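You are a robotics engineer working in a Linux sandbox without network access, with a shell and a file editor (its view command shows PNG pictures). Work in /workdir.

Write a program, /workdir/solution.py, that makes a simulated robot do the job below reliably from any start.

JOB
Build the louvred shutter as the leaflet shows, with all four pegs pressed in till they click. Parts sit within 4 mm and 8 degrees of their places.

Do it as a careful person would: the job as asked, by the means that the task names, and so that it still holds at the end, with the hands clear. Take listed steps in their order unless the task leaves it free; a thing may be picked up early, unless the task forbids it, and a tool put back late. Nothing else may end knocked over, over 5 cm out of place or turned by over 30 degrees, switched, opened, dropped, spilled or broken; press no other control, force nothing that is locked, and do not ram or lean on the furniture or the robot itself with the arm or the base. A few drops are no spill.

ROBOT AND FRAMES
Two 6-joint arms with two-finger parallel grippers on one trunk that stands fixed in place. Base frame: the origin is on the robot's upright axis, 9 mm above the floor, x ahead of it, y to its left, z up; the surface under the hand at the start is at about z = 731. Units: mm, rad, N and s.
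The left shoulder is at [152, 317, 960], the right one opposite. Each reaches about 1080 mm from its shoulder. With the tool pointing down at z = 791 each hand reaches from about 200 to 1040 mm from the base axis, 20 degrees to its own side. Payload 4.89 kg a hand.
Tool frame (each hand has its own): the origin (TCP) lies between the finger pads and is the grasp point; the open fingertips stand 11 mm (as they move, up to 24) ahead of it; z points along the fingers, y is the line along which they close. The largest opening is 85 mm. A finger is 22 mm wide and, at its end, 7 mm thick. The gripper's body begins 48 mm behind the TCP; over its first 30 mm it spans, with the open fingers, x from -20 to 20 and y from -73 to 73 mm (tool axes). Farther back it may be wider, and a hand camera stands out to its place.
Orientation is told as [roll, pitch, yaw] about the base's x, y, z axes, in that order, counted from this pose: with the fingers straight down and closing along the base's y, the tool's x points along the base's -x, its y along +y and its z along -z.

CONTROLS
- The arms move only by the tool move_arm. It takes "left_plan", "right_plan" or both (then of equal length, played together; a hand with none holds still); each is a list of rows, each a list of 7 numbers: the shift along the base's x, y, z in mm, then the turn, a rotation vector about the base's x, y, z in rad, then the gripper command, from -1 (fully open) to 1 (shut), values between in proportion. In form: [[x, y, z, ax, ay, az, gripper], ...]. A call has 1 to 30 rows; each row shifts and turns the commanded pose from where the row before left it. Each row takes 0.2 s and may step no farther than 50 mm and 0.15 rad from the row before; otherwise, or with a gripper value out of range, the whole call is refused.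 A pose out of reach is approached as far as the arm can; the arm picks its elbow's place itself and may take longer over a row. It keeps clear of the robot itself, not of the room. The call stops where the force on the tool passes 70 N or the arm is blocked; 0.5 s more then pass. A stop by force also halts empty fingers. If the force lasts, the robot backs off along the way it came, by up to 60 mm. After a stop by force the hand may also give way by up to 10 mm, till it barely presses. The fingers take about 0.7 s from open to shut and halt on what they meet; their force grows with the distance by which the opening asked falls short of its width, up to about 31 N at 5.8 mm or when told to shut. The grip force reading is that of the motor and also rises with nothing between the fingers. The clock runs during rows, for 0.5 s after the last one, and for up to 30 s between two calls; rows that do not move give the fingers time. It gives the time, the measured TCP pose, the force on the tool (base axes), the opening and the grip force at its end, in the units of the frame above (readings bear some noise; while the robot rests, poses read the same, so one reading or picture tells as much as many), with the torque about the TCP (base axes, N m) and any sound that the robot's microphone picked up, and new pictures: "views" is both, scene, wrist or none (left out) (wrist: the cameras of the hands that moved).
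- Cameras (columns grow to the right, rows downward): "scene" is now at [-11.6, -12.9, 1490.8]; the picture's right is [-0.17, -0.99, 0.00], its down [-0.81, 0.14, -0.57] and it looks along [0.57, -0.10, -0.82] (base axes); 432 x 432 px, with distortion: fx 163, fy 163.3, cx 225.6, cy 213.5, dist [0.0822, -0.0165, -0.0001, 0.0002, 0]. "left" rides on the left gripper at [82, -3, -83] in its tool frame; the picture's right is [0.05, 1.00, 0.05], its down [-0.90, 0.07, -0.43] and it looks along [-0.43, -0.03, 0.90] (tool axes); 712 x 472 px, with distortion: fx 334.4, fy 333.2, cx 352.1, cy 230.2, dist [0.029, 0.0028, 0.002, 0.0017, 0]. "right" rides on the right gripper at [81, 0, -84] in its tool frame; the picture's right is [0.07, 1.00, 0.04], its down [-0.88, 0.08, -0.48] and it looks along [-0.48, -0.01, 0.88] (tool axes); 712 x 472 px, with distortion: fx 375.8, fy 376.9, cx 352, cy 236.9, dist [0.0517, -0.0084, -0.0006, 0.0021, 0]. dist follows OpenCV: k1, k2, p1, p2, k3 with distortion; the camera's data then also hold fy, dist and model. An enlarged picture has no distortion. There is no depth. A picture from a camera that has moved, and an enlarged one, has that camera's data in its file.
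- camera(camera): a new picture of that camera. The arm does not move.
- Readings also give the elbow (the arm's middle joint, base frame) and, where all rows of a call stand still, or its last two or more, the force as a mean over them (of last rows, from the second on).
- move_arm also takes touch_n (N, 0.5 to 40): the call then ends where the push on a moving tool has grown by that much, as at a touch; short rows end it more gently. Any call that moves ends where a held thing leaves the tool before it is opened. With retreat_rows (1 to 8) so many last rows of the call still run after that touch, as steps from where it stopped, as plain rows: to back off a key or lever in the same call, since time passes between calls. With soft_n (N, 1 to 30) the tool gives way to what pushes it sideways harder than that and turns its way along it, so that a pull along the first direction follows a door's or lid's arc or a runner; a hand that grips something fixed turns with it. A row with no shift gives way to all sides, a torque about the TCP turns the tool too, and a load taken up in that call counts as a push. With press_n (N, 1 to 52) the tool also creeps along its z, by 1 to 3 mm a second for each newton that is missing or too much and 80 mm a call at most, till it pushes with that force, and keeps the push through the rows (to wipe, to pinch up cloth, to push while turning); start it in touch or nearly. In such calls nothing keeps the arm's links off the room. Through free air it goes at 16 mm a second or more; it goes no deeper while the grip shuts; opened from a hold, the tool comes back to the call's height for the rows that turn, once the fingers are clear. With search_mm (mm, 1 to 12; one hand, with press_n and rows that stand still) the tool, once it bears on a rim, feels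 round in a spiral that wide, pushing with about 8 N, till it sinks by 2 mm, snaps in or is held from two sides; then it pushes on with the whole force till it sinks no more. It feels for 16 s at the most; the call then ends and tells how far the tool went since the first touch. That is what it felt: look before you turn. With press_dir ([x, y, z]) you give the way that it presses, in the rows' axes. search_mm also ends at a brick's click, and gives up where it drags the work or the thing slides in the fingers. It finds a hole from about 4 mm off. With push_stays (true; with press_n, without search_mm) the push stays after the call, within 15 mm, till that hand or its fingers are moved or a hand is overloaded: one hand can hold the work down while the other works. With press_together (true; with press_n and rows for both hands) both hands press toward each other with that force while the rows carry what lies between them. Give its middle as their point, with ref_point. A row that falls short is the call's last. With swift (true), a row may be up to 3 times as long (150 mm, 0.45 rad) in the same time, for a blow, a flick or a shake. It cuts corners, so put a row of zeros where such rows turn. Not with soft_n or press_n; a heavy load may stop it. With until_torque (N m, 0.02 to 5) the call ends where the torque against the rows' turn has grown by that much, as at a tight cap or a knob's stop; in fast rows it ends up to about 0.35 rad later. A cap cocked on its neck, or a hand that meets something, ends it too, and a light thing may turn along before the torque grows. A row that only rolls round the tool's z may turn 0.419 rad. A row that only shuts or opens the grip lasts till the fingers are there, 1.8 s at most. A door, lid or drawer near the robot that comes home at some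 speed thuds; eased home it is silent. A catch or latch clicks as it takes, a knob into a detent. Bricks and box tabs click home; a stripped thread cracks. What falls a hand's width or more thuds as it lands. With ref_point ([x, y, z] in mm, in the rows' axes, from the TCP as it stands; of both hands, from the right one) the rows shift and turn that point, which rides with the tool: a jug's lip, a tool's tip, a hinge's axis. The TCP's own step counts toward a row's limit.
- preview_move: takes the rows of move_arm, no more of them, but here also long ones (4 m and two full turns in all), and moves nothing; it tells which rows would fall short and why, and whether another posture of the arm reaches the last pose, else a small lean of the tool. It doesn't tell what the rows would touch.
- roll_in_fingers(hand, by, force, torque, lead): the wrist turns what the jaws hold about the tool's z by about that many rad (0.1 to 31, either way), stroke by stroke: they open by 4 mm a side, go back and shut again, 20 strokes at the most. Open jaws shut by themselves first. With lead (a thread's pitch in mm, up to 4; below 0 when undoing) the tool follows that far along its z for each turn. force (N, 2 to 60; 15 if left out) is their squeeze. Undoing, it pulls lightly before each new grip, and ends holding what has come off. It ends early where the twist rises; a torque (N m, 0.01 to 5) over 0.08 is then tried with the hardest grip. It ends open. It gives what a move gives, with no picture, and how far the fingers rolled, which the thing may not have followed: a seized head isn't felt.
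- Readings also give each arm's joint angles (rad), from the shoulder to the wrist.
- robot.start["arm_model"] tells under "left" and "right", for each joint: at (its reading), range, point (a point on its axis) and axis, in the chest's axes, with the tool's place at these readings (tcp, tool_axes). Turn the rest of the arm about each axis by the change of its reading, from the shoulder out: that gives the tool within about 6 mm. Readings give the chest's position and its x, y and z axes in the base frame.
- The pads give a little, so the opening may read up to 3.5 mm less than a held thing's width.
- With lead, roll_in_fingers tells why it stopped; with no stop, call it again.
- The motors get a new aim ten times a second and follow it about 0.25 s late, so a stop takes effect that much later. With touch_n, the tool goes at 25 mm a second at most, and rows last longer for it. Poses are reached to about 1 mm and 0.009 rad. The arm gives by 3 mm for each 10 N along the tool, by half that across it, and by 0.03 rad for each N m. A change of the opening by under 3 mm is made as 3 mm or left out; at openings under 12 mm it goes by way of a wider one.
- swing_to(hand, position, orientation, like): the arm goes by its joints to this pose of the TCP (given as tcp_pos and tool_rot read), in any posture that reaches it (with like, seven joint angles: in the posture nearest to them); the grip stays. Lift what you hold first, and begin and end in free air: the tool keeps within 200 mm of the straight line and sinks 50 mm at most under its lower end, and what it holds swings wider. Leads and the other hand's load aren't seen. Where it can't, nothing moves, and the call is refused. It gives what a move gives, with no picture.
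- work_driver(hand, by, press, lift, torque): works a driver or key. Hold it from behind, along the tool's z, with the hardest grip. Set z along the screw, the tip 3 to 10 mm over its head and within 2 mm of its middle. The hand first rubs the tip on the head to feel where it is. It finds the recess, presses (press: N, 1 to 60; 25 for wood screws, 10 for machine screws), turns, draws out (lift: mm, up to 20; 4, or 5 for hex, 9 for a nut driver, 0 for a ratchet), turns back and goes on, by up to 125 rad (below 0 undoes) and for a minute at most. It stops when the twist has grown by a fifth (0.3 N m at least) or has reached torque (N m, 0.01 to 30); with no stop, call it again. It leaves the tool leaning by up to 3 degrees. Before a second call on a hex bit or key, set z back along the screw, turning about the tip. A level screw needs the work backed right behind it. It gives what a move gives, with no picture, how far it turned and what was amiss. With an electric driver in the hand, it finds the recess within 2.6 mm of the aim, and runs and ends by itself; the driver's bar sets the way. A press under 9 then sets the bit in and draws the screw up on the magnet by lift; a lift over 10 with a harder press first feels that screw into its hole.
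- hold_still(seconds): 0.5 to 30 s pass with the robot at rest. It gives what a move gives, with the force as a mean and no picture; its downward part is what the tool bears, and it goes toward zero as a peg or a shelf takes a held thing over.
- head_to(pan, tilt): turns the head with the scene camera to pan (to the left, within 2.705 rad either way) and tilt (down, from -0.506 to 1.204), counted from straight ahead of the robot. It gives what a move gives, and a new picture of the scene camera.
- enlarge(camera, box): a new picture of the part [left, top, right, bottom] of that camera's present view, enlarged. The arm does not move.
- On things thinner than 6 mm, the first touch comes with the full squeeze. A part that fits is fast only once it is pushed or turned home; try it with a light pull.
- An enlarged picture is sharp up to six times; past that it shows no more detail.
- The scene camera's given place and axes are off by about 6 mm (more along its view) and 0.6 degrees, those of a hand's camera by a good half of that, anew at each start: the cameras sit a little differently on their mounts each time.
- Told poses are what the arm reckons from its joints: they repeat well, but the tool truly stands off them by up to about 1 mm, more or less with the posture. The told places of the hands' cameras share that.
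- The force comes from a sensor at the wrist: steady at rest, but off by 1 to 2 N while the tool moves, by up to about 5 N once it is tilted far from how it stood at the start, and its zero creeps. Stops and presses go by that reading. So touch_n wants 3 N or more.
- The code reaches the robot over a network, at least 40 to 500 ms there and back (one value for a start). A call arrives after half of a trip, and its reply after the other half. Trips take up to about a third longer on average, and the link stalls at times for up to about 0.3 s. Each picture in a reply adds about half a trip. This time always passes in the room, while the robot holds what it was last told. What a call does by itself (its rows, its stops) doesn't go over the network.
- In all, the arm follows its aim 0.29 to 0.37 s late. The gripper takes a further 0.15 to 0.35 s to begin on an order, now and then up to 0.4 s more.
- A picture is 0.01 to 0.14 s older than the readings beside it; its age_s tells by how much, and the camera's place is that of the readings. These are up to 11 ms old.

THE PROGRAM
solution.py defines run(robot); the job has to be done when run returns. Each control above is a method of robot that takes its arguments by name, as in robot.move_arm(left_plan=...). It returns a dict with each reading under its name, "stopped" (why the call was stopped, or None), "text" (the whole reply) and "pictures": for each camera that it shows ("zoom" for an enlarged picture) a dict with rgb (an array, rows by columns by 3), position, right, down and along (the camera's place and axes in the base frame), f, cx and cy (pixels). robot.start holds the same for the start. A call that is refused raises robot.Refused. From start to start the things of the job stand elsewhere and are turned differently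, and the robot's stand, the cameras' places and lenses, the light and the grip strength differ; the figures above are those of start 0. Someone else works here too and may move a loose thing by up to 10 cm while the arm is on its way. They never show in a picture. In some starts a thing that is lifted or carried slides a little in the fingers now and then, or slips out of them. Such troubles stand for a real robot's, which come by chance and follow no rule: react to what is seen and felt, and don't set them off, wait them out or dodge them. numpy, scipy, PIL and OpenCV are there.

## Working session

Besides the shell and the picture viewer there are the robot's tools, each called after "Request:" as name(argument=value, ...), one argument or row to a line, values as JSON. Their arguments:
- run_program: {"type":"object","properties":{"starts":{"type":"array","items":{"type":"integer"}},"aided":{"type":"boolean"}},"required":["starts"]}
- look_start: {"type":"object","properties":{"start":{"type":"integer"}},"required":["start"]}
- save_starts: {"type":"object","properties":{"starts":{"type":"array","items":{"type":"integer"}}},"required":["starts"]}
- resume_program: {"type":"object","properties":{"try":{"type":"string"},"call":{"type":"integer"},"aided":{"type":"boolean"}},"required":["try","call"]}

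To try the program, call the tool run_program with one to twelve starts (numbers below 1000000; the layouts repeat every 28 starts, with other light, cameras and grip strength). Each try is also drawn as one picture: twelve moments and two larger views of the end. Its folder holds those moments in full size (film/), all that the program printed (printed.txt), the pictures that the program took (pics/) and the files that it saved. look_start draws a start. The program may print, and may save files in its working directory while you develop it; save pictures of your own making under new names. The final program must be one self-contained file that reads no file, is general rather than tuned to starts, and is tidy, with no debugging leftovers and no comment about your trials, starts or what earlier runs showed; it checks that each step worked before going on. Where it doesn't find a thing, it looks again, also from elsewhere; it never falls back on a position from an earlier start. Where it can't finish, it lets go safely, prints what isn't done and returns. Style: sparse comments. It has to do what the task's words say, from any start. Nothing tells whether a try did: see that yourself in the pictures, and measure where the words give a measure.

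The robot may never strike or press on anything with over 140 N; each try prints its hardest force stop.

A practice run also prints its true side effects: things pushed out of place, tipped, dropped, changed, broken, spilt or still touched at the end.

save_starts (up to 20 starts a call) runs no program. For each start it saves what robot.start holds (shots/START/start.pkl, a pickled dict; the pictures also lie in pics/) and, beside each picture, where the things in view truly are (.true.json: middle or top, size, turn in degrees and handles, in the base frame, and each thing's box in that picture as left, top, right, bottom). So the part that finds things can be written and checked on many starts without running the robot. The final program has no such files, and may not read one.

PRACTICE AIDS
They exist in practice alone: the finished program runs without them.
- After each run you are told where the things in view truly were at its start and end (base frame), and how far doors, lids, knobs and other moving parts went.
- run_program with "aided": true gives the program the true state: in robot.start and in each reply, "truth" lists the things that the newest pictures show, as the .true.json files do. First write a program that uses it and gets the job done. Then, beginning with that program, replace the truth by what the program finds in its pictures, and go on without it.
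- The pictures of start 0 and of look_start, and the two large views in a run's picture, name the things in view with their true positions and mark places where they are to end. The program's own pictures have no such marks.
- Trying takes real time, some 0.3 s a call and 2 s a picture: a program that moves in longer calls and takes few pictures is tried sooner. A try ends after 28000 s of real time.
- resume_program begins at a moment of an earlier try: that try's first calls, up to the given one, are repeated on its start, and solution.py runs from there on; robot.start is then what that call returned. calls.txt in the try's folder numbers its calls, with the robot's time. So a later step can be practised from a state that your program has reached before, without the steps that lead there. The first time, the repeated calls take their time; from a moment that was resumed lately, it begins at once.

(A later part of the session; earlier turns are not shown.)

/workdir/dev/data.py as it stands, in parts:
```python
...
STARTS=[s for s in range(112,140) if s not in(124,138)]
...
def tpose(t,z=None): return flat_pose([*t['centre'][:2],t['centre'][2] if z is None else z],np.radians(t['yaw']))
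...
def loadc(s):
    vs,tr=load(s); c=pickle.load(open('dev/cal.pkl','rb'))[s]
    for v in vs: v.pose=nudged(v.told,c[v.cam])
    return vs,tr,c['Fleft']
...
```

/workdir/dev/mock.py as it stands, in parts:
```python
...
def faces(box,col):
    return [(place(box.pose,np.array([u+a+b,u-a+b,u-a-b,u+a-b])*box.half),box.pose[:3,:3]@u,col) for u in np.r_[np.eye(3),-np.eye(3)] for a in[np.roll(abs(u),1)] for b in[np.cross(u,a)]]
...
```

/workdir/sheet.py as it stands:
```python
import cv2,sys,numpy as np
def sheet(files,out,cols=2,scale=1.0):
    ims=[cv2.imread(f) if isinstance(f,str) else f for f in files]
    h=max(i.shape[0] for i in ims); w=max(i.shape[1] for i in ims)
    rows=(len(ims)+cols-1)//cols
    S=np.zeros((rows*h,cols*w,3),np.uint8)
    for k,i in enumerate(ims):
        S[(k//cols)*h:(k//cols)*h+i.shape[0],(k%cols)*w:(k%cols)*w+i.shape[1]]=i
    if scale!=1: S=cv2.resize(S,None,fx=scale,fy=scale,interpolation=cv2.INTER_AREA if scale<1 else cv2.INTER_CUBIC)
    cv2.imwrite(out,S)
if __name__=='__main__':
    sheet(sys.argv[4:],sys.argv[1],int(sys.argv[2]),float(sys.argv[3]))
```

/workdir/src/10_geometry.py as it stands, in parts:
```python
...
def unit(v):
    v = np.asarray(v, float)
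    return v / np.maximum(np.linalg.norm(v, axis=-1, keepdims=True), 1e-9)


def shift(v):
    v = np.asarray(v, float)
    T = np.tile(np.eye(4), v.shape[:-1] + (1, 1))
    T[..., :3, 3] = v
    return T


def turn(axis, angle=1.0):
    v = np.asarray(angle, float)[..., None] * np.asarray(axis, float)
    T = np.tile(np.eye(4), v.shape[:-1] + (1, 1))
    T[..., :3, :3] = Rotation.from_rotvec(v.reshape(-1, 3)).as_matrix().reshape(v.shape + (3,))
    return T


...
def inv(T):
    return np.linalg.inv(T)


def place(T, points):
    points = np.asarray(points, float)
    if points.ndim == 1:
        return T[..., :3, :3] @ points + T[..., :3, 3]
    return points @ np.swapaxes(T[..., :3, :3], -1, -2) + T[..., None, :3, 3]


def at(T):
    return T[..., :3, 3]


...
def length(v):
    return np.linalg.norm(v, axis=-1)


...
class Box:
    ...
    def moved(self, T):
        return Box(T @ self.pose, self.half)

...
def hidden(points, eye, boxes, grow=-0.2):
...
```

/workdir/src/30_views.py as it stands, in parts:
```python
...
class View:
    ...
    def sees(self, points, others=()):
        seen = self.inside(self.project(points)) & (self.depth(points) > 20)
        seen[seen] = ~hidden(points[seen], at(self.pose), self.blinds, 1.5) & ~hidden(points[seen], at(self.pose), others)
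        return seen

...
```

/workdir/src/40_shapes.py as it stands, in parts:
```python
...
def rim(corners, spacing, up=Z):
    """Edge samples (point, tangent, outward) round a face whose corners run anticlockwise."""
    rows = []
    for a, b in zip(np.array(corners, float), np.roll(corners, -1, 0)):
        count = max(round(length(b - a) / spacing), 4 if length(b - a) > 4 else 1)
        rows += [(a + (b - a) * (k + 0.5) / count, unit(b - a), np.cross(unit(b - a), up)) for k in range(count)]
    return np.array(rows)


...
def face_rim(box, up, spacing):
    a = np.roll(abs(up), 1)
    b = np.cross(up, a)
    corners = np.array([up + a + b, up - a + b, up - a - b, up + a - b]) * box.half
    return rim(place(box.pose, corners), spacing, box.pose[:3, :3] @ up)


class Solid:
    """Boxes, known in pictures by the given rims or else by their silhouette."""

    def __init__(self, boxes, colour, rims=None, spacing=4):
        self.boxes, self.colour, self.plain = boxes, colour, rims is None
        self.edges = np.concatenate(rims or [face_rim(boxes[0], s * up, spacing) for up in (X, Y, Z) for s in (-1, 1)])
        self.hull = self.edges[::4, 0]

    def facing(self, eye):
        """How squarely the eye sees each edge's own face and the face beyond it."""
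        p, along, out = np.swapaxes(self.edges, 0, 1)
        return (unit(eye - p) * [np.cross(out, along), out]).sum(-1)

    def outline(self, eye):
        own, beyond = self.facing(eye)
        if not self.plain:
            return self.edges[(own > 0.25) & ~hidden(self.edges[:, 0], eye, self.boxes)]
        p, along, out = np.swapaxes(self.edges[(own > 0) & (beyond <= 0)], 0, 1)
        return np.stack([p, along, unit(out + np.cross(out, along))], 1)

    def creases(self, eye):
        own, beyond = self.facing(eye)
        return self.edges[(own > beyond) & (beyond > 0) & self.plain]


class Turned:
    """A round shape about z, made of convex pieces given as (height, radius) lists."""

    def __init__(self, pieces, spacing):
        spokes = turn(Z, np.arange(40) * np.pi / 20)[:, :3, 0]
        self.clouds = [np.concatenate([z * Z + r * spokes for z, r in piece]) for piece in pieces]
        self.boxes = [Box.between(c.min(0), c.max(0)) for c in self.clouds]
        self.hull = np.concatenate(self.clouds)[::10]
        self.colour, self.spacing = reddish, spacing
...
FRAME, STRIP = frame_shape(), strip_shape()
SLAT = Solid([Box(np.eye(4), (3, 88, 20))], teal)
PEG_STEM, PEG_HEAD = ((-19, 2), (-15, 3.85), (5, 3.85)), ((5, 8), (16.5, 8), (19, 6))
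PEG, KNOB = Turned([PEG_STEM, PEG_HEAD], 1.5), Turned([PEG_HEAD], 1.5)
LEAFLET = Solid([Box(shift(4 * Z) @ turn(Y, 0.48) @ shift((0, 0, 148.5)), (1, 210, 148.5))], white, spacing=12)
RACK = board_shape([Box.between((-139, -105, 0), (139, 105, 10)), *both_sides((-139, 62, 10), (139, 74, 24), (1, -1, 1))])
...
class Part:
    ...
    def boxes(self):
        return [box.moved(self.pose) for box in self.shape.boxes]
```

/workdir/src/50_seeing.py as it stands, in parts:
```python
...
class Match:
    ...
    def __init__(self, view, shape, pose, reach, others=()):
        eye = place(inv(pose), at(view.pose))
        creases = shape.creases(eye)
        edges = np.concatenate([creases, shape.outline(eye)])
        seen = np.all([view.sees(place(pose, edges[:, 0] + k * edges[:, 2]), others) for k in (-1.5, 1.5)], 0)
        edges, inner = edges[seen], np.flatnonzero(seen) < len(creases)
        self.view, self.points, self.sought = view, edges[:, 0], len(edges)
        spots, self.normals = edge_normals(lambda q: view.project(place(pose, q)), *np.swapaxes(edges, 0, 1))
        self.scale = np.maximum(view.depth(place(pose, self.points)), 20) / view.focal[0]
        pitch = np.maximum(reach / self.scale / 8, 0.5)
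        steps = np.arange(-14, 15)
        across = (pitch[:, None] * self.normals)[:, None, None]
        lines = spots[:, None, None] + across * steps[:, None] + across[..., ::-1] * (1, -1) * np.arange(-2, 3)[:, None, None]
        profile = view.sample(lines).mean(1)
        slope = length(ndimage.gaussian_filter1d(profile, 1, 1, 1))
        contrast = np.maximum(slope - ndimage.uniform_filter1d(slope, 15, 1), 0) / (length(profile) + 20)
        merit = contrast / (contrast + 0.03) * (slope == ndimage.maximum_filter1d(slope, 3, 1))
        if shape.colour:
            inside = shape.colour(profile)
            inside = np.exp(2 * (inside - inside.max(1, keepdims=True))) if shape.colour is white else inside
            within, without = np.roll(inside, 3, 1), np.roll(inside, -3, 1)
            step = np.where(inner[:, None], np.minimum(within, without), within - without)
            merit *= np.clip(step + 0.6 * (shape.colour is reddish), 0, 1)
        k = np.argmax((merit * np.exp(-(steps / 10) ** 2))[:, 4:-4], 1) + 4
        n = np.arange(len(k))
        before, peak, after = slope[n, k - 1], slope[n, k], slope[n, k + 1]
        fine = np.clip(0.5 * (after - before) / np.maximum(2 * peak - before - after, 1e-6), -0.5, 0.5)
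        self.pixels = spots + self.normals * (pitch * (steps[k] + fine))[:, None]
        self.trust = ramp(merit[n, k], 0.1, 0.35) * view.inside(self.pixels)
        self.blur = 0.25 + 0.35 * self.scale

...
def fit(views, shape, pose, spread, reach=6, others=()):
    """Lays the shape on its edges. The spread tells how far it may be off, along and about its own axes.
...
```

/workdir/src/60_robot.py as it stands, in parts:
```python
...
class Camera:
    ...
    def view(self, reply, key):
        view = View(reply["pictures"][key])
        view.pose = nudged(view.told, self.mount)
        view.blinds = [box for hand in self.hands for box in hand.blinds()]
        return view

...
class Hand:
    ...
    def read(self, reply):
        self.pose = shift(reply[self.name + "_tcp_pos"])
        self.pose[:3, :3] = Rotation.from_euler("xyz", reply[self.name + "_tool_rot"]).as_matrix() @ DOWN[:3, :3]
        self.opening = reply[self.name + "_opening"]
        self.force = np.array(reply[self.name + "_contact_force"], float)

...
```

View /workdir/v/a.png

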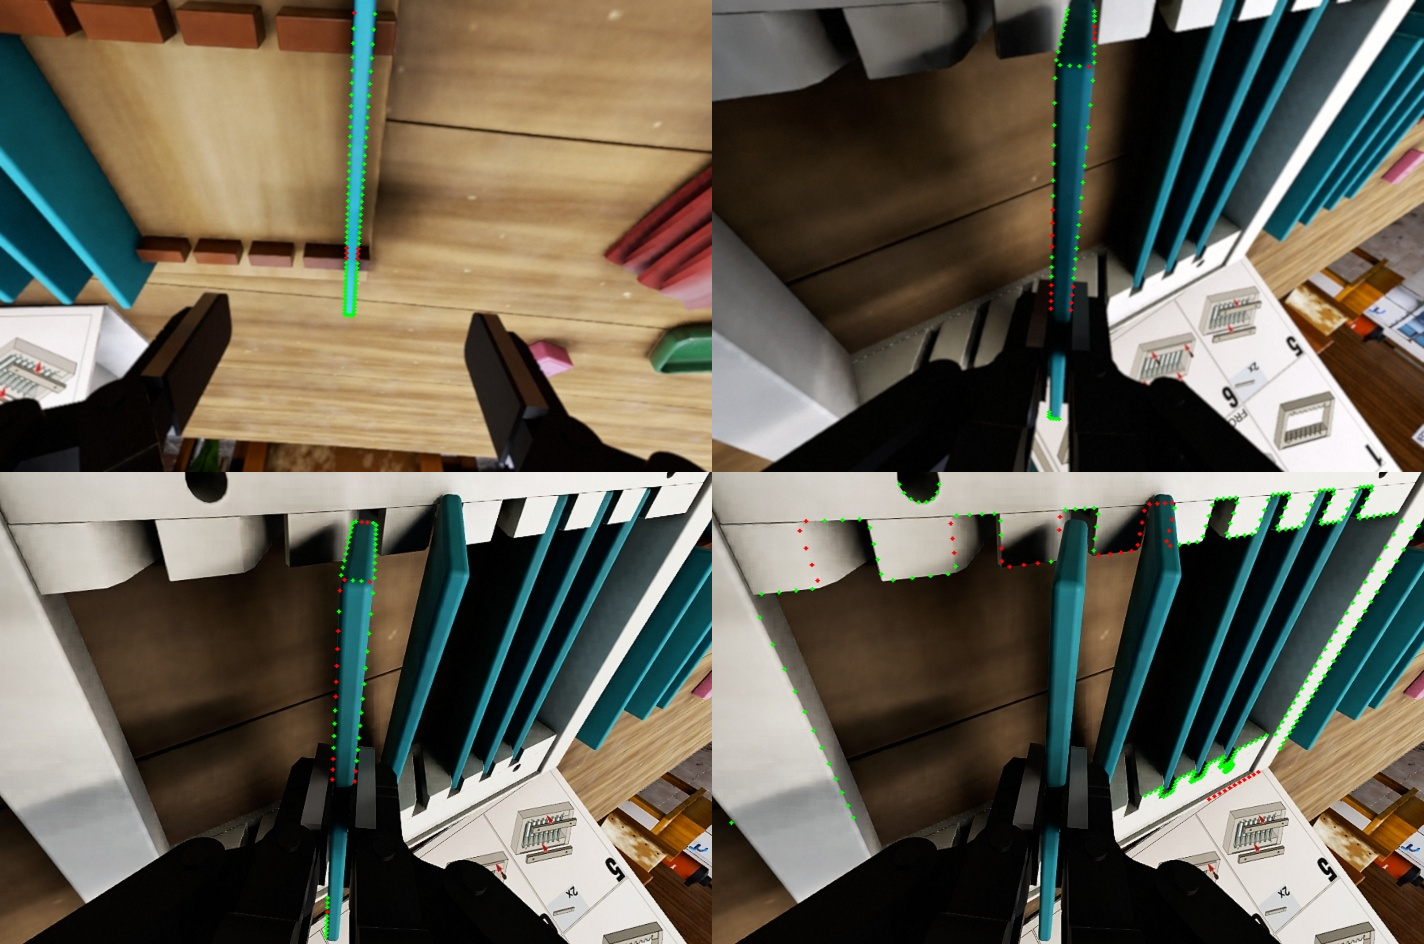

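```bash
cd /workdir
python - <<'E'
s=open('src/40_shapes.py').read()
a=s.index('class Solid:'); b=s.index('class Turned:')
s=s[:a]+'''class Solid:
    """Boxes that are known in pictures by the rims of some of their faces."""

    def __init__(self, boxes, colour, rims):
        self.boxes, self.colour, self.edges = boxes, colour, np.concatenate(rims)
        self.hull = self.edges[::4, 0]

    def outline(self, eye):
        p, along, out = np.swapaxes(self.edges, 0, 1)
        return self.edges[((unit(eye - p) * np.cross(out, along)).sum(-1) > 0.25) & ~hidden(p, eye, self.boxes)]


class Slab(Solid):
    """A box with rounded edges that is known by its silhouette."""

    def __init__(self, box, colour, rounding, spacing):
        core, self.rounding = Box(box.pose, box.half - rounding), rounding
        super().__init__([box], colour, [face_rim(core, s * up, spacing) for up in (X, Y, Z) for s in (-1, 1)])

    def outline(self, eye):
        p, along, out = np.swapaxes(self.edges, 0, 1)
        away = unit(np.cross(along, eye - p))
        last_seen = (((eye - p) * np.cross(out, along)).sum(-1) > 0) & (((eye - p) * out).sum(-1) <= 0)
        return np.stack([p + self.rounding * away, along, away], 1)[last_seen]


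'''+s[b:]
s=s.replace('''
    def creases(self, eye):
        return np.zeros((0, 3, 3))
''','').replace("4 if length(b - a) > 4 else 1","4 if length(b - a) > 1.9 else 1")
s=s.replace("SLAT = Solid([Box(np.eye(4), (3, 88, 20))], teal)","SLAT = Slab(Box(np.eye(4), (3, 88, 20)), teal, 1.5, 4)")
s=s.replace("LEAFLET = Solid([Box(shift(4 * Z) @ turn(Y, 0.48) @ shift((0, 0, 148.5)), (1, 210, 148.5))], white, spacing=12)","LEAFLET = Slab(Box(shift(4 * Z) @ turn(Y, 0.48) @ shift(148.5 * Z), (0.9, 210, 148.5)), white, 0, 12)")
open('src/40_shapes.py','w').write(s)
s=open('src/50_seeing.py').read()
a=s.index("        eye = place(inv(pose), at(view.pose))\n        creases"); b=s.index("        self.view, self.points")
s=s[:a]+'''        edges = shape.outline(place(inv(pose), at(view.pose)))
        for sideways in (-1.5, 1.5):
            edges = edges[view.sees(place(pose, edges[:, 0] + sideways * edges[:, 2]), others)]
'''+s[b:]
s=s.replace('''            within, without = np.roll(inside, 3, 1), np.roll(inside, -3, 1)
            step = np.where(inner[:, None], np.minimum(within, without), within - without)
''','''            step = np.roll(inside, 3, 1) - np.roll(inside, -3, 1)
''')
open('src/50_seeing.py','w').write(s)
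E
cat > dev/t13.py <<'E'
from data import *
D=[loadc(s) for s in STARTS[::5]]
for r in(1,1.5,2):
  sh=Slab(Box(np.eye(4),(3,88,20)),teal,r,4)
  for lab in('slat','slat2'):
    E=[];S=[];M=[]
    for vs,tr,F in D:
        tz=F[2,3]; ob=Part(FRAME,F).boxes(); k='slat'
        V=[v for v in vs if v.label==lab]
        if not V: continue
        for t in tr[k]:
            P,sup=fit(V,sh,tpose(t),(4,6,4,.01,.04,.04),5,ob+[sh.boxes[0].moved(tpose(q)) for q in tr[k] if q is not t]); E.append(place(inv(tpose(t)),at(P))); S.append(sup)
    print(r,lab,np.median(E,0),np.std(E,0),np.percentile(S,[0,10,50]))
E
cd dev; python t13.py; cd ..; python - <<'E'
import cv2,glob
from sheet import sheet
fs=sorted(glob.glob('runs/013_start0/pics/*right.png'))
im=cv2.imread(fs[-8]); print(fs[-8])
sheet([cv2.resize(im[20:140,320:500],None,fx=4,fy=4,interpolation=cv2.INTER_CUBIC)],'v/a.png',1)
E
```

```text
1 slat [ 0.11 -0.18 -1.79] [0.7 0.8 0.4] [0.58 0.68 0.89]
1 slat2 [-0.06 -0.3  -0.92] [0.48 0.62 0.5 ] [0.   0.4  0.78]
1.5 slat [ 0.16 -0.23 -1.05] [0.61 0.79 0.43] [0.58 0.68 0.9 ]
1.5 slat2 [ 0.04 -0.18 -0.41] [0.39 0.6  0.43] [0.   0.38 0.76]
2 slat [ 0.17 -0.27 -0.4 ] [0.52 0.78 0.48] [0.56 0.68 0.91]
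2 slat2 [ 0.13 -0.01  0.02] [0.37 0.61 0.39] [0.   0.41 0.76]
runs/013_start0/pics/144_right.png
```

View /workdir/v/a.png

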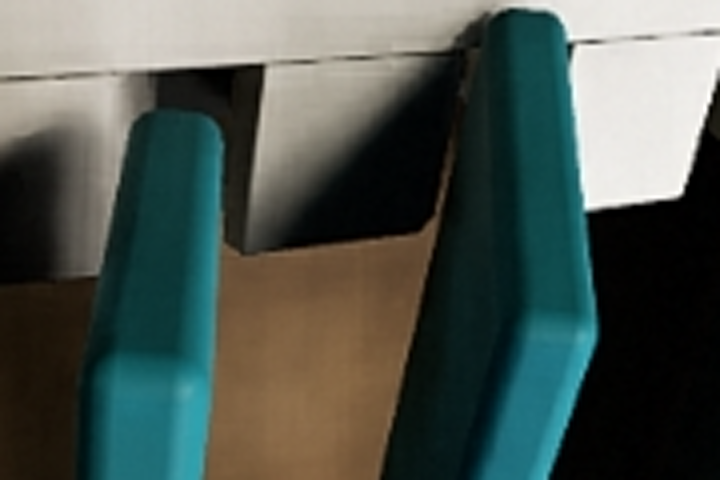

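```bash
cd /workdir && ls -la . src dev && wc -l src/*.py
```

```text
.:
total 116
drwxr-xr-x 10 agent agent  4096 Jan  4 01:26 .
drwxr-xr-x 22 root  root   4096 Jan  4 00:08 ..
drwxr-xr-x  2 agent agent  4096 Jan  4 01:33 __pycache__
-rwxr-xr-x  1 agent agent    91 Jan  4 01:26 build.sh
drwxr-xr-x  2 agent agent  4096 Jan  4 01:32 dev
-rw-r--r--  1 agent agent   597 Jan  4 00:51 dump.py
drwxr-xr-x  2 agent agent  4096 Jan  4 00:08 pics
drwxr-xr-x 38 agent agent  4096 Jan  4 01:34 runs
-rw-r--r--  1 agent agent   625 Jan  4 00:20 sheet.py
drwxr-xr-x 46 agent agent  4096 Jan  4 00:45 shots
-rw-r--r--  1 agent agent 56489 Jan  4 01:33 solution.py
drwxr-xr-x  2 agent agent  4096 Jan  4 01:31 src
drwxr-xr-x  3 agent agent  4096 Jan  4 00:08 start0
drwxr-xr-x  2 agent agent  4096 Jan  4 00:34 v

dev:
total 252
drwxr-xr-x  2 agent agent  4096 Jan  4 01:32 .
drwxr-xr-x 10 agent agent  4096 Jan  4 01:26 ..
-rw-r--r--  1 agent agent  1413 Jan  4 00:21 base0.py
-rw-r--r--  1 agent agent 15297 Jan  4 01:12 cal.pkl
-rw-r--r--  1 agent agent  4828 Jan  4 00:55 collect.py
-rw-r--r--  1 agent agent  2060 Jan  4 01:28 data.py
-rw-r--r--  1 agent agent  4014 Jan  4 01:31 debug.py
-rw-r--r--  1 agent agent  1099 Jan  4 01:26 e1.py
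-rw-r--r--  1 agent agent  1321 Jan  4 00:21 ex1.py
-rw-r--r--  1 agent agent   835 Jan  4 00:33 ex2.py
-rw-r--r--  1 agent agent  2064 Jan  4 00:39 ex3.py
-rw-r--r--  1 agent agent  1791 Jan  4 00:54 feas.py
-rw-r--r--  1 agent agent  1989 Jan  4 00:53 k0.py
-rw-r--r--  1 agent agent   877 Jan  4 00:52 m1.py
-rw-r--r--  1 agent agent  1300 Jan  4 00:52 m2.py
-rw-r--r--  1 agent agent   289 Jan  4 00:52 m3.py
-rw-r--r--  1 agent agent  1652 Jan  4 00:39 meas.py
-rw-r--r--  1 agent agent   974 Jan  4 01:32 mkworlds.py
-rw-r--r--  1 agent agent  8914 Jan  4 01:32 mock.py
-rw-r--r--  1 agent agent 16918 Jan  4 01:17 pegs.pkl
-rw-r--r--  1 agent agent   325 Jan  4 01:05 t1.py
-rw-r--r--  1 agent agent   710 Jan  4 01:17 t10.py
-rw-r--r--  1 agent agent  1115 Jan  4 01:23 t11.py
-rw-r--r--  1 agent agent  1154 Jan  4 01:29 t12.py
-rw-r--r--  1 agent agent   580 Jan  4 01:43 t13.py
-rw-r--r--  1 agent agent  1040 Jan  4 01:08 t2.py
-rw-r--r--  1 agent agent   590 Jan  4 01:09 t3.py
-rw-r--r--  1 agent agent   572 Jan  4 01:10 t4.py
-rw-r--r--  1 agent agent  1343 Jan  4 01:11 t5.py
-rw-r--r--  1 agent agent  1387 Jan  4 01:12 t6.py
-rw-r--r--  1 agent agent  1016 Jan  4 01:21 t7.py
-rw-r--r--  1 agent agent  1451 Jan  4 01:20 t8.py
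-rw-r--r--  1 agent agent  2145 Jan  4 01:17 t9.py
-rw-r--r--  1 agent agent 75909 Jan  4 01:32 worlds.pkl
-rw-r--r--  1 agent agent   224 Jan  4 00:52 x0.npy

src:
total 76
drwxr-xr-x  2 agent agent  4096 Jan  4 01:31 .
drwxr-xr-x 10 agent agent  4096 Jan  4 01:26 ..
-rw-r--r--  1 agent agent  4163 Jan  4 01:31 10_geometry.py
-rw-r--r--  1 agent agent  6103 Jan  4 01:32 20_kinematics.py
-rw-r--r--  1 agent agent  2868 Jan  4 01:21 30_views.py
-rw-r--r--  1 agent agent  6594 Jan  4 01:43 40_shapes.py
-rw-r--r--  1 agent agent 12154 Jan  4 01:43 50_seeing.py
-rw-r--r--  1 agent agent  4358 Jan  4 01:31 60_robot.py
-rw-r--r--  1 agent agent 10114 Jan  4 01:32 70_bench.py
-rw-r--r--  1 agent agent  5819 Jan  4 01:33 80_job.py
  148 src/10_geometry.py
  123 src/20_kinematics.py
   64 src/30_views.py
  154 src/40_shapes.py
  207 src/50_seeing.py
   92 src/60_robot.py
  195 src/70_bench.py
  116 src/80_job.py
 1099 total
```

```bash
cd /workdir && cat src/00* src/10_geometry.py src/20_kinematics.py 2>/dev/null
```

```text
"""Builds the louvred shutter: eight slats, two cover strips, four pegs."""
import itertools

import cv2
import numpy as np
from scipy import ndimage
from scipy.optimize import linear_sum_assignment
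from scipy.spatial.transform import Rotation

X, Y, Z = np.eye(3)
FIXED = 1e-4


class Setback(Exception):
    """A step did not work and may be tried again."""


class GiveUp(Exception):
    """The job cannot be finished."""


# ---------------------------------------------------------------- geometry

def unit(v):
    v = np.asarray(v, float)
    return v / np.maximum(np.linalg.norm(v, axis=-1, keepdims=True), 1e-9)


def shift(v):
    v = np.asarray(v, float)
    T = np.tile(np.eye(4), v.shape[:-1] + (1, 1))
    T[..., :3, 3] = v
    return T


def turn(axis, angle=1.0):
    v = np.asarray(angle, float)[..., None] * np.asarray(axis, float)
    T = np.tile(np.eye(4), v.shape[:-1] + (1, 1))
    T[..., :3, :3] = Rotation.from_rotvec(v.reshape(-1, 3)).as_matrix().reshape(v.shape + (3,))
    return T


def flat_pose(position, yaw):
    return shift(position) @ turn(Z, yaw)


def axes_pose(position, x, z):
    """A pose with the given z axis and its x axis as near to x as can be."""
    z = unit(z)
    y = unit(np.cross(z, x))
    T = shift(position)
    T[:3, :3] = np.stack([np.cross(y, z), y, z], 1)
    return T


def inv(T):
    return np.linalg.inv(T)


def place(T, points):
    points = np.asarray(points, float)
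    if points.ndim == 1:
        return T[..., :3, :3] @ points + T[..., :3, 3]
    return points @ np.swapaxes(T[..., :3, :3], -1, -2) + T[..., None, :3, 3]


def at(T):
    return T[..., :3, 3]


def heading(v):
    return np.arctan2(v[..., 1], v[..., 0])


def length(v):
    return np.linalg.norm(v, axis=-1)


def step_between(A, B):
    """Shift and rotation vector, in base axes, that lead from pose A to pose B."""
    return at(B) - at(A), Rotation.from_matrix(B[..., :3, :3] @ np.swapaxes(A[..., :3, :3], -1, -2)).as_rotvec()


def stepped(T, move, rotation):
    """T shifted, and turned about its own origin, in base axes."""
    return shift(at(T) + move) @ turn(rotation) @ shift(-at(T)) @ T


def nudged(T, d):
    return T @ shift(d[:3]) @ turn(d[3:6])


def grid(*ranges):
    return np.array(list(itertools.product(*ranges)), float)


class Box:
    def __init__(self, pose, half):
        self.pose, self.half = pose, np.asarray(half, float)

    @classmethod
    def between(cls, a, b):
        a, b = np.array(a, float), np.array(b, float)
        return cls(shift((a + b) / 2), abs(b - a) / 2)

    def moved(self, T):
        return Box(T @ self.pose, self.half)

    def local(self, points):
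        return (points - at(self.pose)) @ self.pose[:3, :3]

    def corners(self):
        return place(self.pose, grid((-1, 1), (-1, 1), (-1, 1)) * self.half)

    def distance(self, points):
        d = abs(self.local(points)) - self.half
        return length(np.maximum(d, 0)) + np.minimum(d.max(-1), 0)

    def hides(self, points, eye, grow):
        a = self.local(points)
        d = self.local(eye) - a
        d[abs(d) < 1e-9] = 1e-9
        t0, t1 = (-self.half - grow - a) / d, (self.half + grow - a) / d
        return np.maximum(np.minimum(t0, t1).max(-1), 0) < np.minimum(np.maximum(t0, t1).min(-1), 1)


def hidden(points, eye, boxes, grow=-0.2):
    rays, out = unit(points - eye), np.zeros(points.shape[:-1], bool)
    for box in boxes:
        to = at(box.pose) - eye
        beyond = to @ to - (length(box.half) + 3) ** 2
        near = rays @ to > (np.sqrt(beyond) if beyond > 0 else -np.inf)
        if near.any():
            out[near] |= box.hides(points[near], eye, grow)
    return out


def clearance(points, radii, boxes):
    """Least gap between spheres (the last axis but one lists them) and boxes."""
    gap = np.full(points.shape[:-2], 60.0)
    low, high = (points - radii[:, None]).min(-2), (points + radii[:, None]).max(-2)
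    for box in boxes:
        corners = box.corners()
        near = np.maximum(low - corners.max(0), corners.min(0) - high).max(-1) < gap.clip(0)
        gap[near] = np.minimum(gap[near], (box.distance(points[near]) - radii).min(-1))
    return gap


# -------------------------------------------------------------- kinematics

DOWN = np.diag([-1.0, 1.0, -1.0, 1.0])
UPPER_ARM, FOREARM, SIDE_STEP, WRIST, TOOL = 425.4, 391.9, 134.1, 100.0, 242.3
STRETCH = UPPER_ARM + FOREARM - 8
ROLL_LIMIT = 3.0
STEEPEST = 1.38  # keeps the elbows ahead of the trunk
WIDEST = 85.2


def fingertip(opening):
    """How far the fingertips stand ahead of the TCP."""
    return np.interp(opening, (0, 21, 43, 64, 85), (24.2, 24.3, 22.3, 18.0, 11.0))


def hand_spheres(opening):
    w, t = opening / 2, fingertip(opening)
    rows = [(x, w + y, t - z, 1) for x in (-10, -5, 0, 5, 10) for y in (1, 6.5) for z in (1, 6, 12, 22, 36)
            if z == 1 or abs(x) != 5]
    rows += [(x, w + y, t - z, 4) for x in (-4, 4) for y, z in ((9.5, 21), (10.5, 30), (14, 39))]
    rows += [(x, w + 25.5, t - 51, 7) for x in (-9, 0, 9)]
    knuckle = np.interp(opening, (0, 85), (55, 63)), np.interp(opening, (0, 85), (-63, -87))
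    rows += [(x, *knuckle, 9) for x in (-11, 11)]
    rows += [(x, (knuckle[0] + w + 25.5) / 2, (knuckle[1] + t - 51) / 2, 8) for x in (-11, 11)]
    rows += [(x, y, z, 8) for x in (-13, 13) for y, z in ((w + 8, t - 46), (14, -54))]
    rows += [(x, -y, z, r) for x, y, z, r in rows]
    rows += [(0, 0, -100, 40), (0, 0, -135, 43), (0, 0, -175, 45)]
    rows += [(84, -14, -92, 22), (84, 14, -92, 22), (58, 0, -118, 22)]
    rows = np.array(rows, float)
    return rows[:, :3], rows[:, 3]


def hand_boxes(opening):
    """The gripper's outline, for telling what it hides."""
    w, t = opening / 2, fingertip(opening)
    boxes = [Box.between((-20, -66, -95), (20, 66, -48)), Box.between((-38, -42, -300), (38, 42, -78))]
    for s in (-1, 1):
        boxes += [Box.between((-11, s * w, t - 38), (11, s * (w + 7.5), t)),
                  Box.between((-8, s * (w + 6), t - 40), (8, s * (w + 16), t - 14)),
                  Box.between((-19, s * (w + 1), -60), (19, s * (w + 33), t - 37)),
                  Box.between((-19, s * 14, -70), (19, s * min(w + 52, 74), t - 54))]
    return boxes


class Linkage:
    """One arm's geometry.

    A posture is (pan, wrist distance, TCP height, pitch, lean, roll).
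    """

    def __init__(self, side, shoulder):
        self.side, self.shoulder = side, np.asarray(shoulder, float)

    def posture(self, T):
        wrist = at(T) - TOOL * T[..., :3, 2] - self.shoulder
        out = np.sqrt(np.maximum(length(wrist[..., :2]) ** 2 - SIDE_STEP ** 2, 1))
        pan = heading(wrist) + self.side * np.arctan2(SIDE_STEP, out)
        M = turn(Z, -pan) @ T @ DOWN
        pitch = np.arctan2(M[..., 0, 2], M[..., 2, 2])
        lean = np.arcsin(np.clip(-M[..., 1, 2], -1, 1))
        roll = np.arctan2(M[..., 1, 0], M[..., 1, 1])
        return np.stack([pan, out - WRIST * np.cos(pitch), T[..., 2, 3], pitch, lean, roll], -1)

    def wrist_height(self, u):
        pitch, lean = u[..., 3], u[..., 4]
        return u[..., 2] + TOOL * np.cos(pitch) * np.cos(lean) + WRIST * np.sin(pitch) - self.shoulder[2]

    def raised(self, u):
        """The upper arm's angle above the horizontal."""
        out, up = u[..., 1], self.wrist_height(u)
        d = np.clip(np.hypot(out, up), 50, UPPER_ARM + FOREARM - 0.1)
        return np.arctan2(up, out) + np.arccos((d * d + UPPER_ARM ** 2 - FOREARM ** 2) / (2 * d * UPPER_ARM))

    def in_plane(self, u, out, inward, up):
        c, s = np.cos(u[..., 0]), np.sin(u[..., 0])
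        return self.shoulder + np.stack([out * c + self.side * inward * s, out * s - self.side * inward * c, up], -1)

    def pose(self, u):
        T = turn(Z, u[..., 0]) @ turn(Y, u[..., 3]) @ turn(X, u[..., 4]) @ turn(Z, u[..., 5]) @ DOWN
        wrist = self.in_plane(u, u[..., 1] + WRIST * np.cos(u[..., 3]), SIDE_STEP,
                              self.wrist_height(u) - WRIST * np.sin(u[..., 3]))
        T[..., :3, 3] = wrist + TOOL * T[..., :3, 2]
        return T

    def spare_reach(self, T, steepest=STEEPEST):
        """Reach left over in mm; below zero where the arm cannot take the pose."""
        u = self.posture(T)
        spare = STRETCH - np.hypot(u[..., 1], self.wrist_height(u))
        easy = (abs(u[..., 3:]) < (1.45, 1.2, ROLL_LIMIT)).all(-1) & (self.raised(u) < steepest)
        return np.where(easy, spare, -100.0)

    def route(self, postures):
        u = np.concatenate([np.linspace(a, b, int((abs(b - a) / (0.03, 20, 20, 0.06, 0.06, 0.1)).max()) + 2)
                            for a, b in zip(postures, postures[1:])])
        farthest = np.sqrt(np.maximum((STRETCH + 4) ** 2 - self.wrist_height(u) ** 2, 1))
        u[1:-1, 1] = np.minimum(u[:, 1], farthest)[1:-1]
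        return self.pose(u)

    def spheres(self, T):
        u = self.posture(T)
        out, up = u[..., 1], self.wrist_height(u)
        elbow_out, elbow_up = UPPER_ARM * np.cos(self.raised(u)), UPPER_ARM * np.sin(self.raised(u))
        balls = [(at(T) - back * T[..., :3, 2], 54) for back in (215, 262)]
        balls += [(self.in_plane(u, out + k * np.cos(u[..., 3]), SIDE_STEP, up - k * np.sin(u[..., 3])), 54) for k in (-20, 40)]
        balls += [(self.in_plane(u, out, inward, up), 54) for inward in (70, -10)]
        for k in np.linspace(0, 0.85, 6):
            balls += [(self.in_plane(u, elbow_out + k * (out - elbow_out), 7, elbow_up + k * (up - elbow_up)), 70 - 25 * k),
                      (self.in_plane(u, (1 - k) * elbow_out, 138, (1 - k) * elbow_up), 75)]
        return np.stack([b[0] for b in balls], -2), np.array([b[1] for b in balls], float)


def paced(poses, pace):
    """Poses for evenly timed rows along a path, slower at both ends."""
    move, rotation = step_between(poses[:-1], poses[1:])
    run = np.r_[0, np.cumsum(np.maximum(length(move) / pace, length(rotation) * 330 / pace) + 1e-6)]
    count = int(run[-1]) + 3
    speed = np.minimum(np.minimum(np.arange(count), np.arange(count)[::-1]) + 1, 3)
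    marks = np.interp(np.cumsum(speed) / speed.sum() * run[-1], run, np.arange(len(run)))
    k = np.minimum(marks.astype(int), len(move) - 1)
    share = (marks - k)[:, None]
    return stepped(poses[k], share * move[k], share * rotation[k])
```

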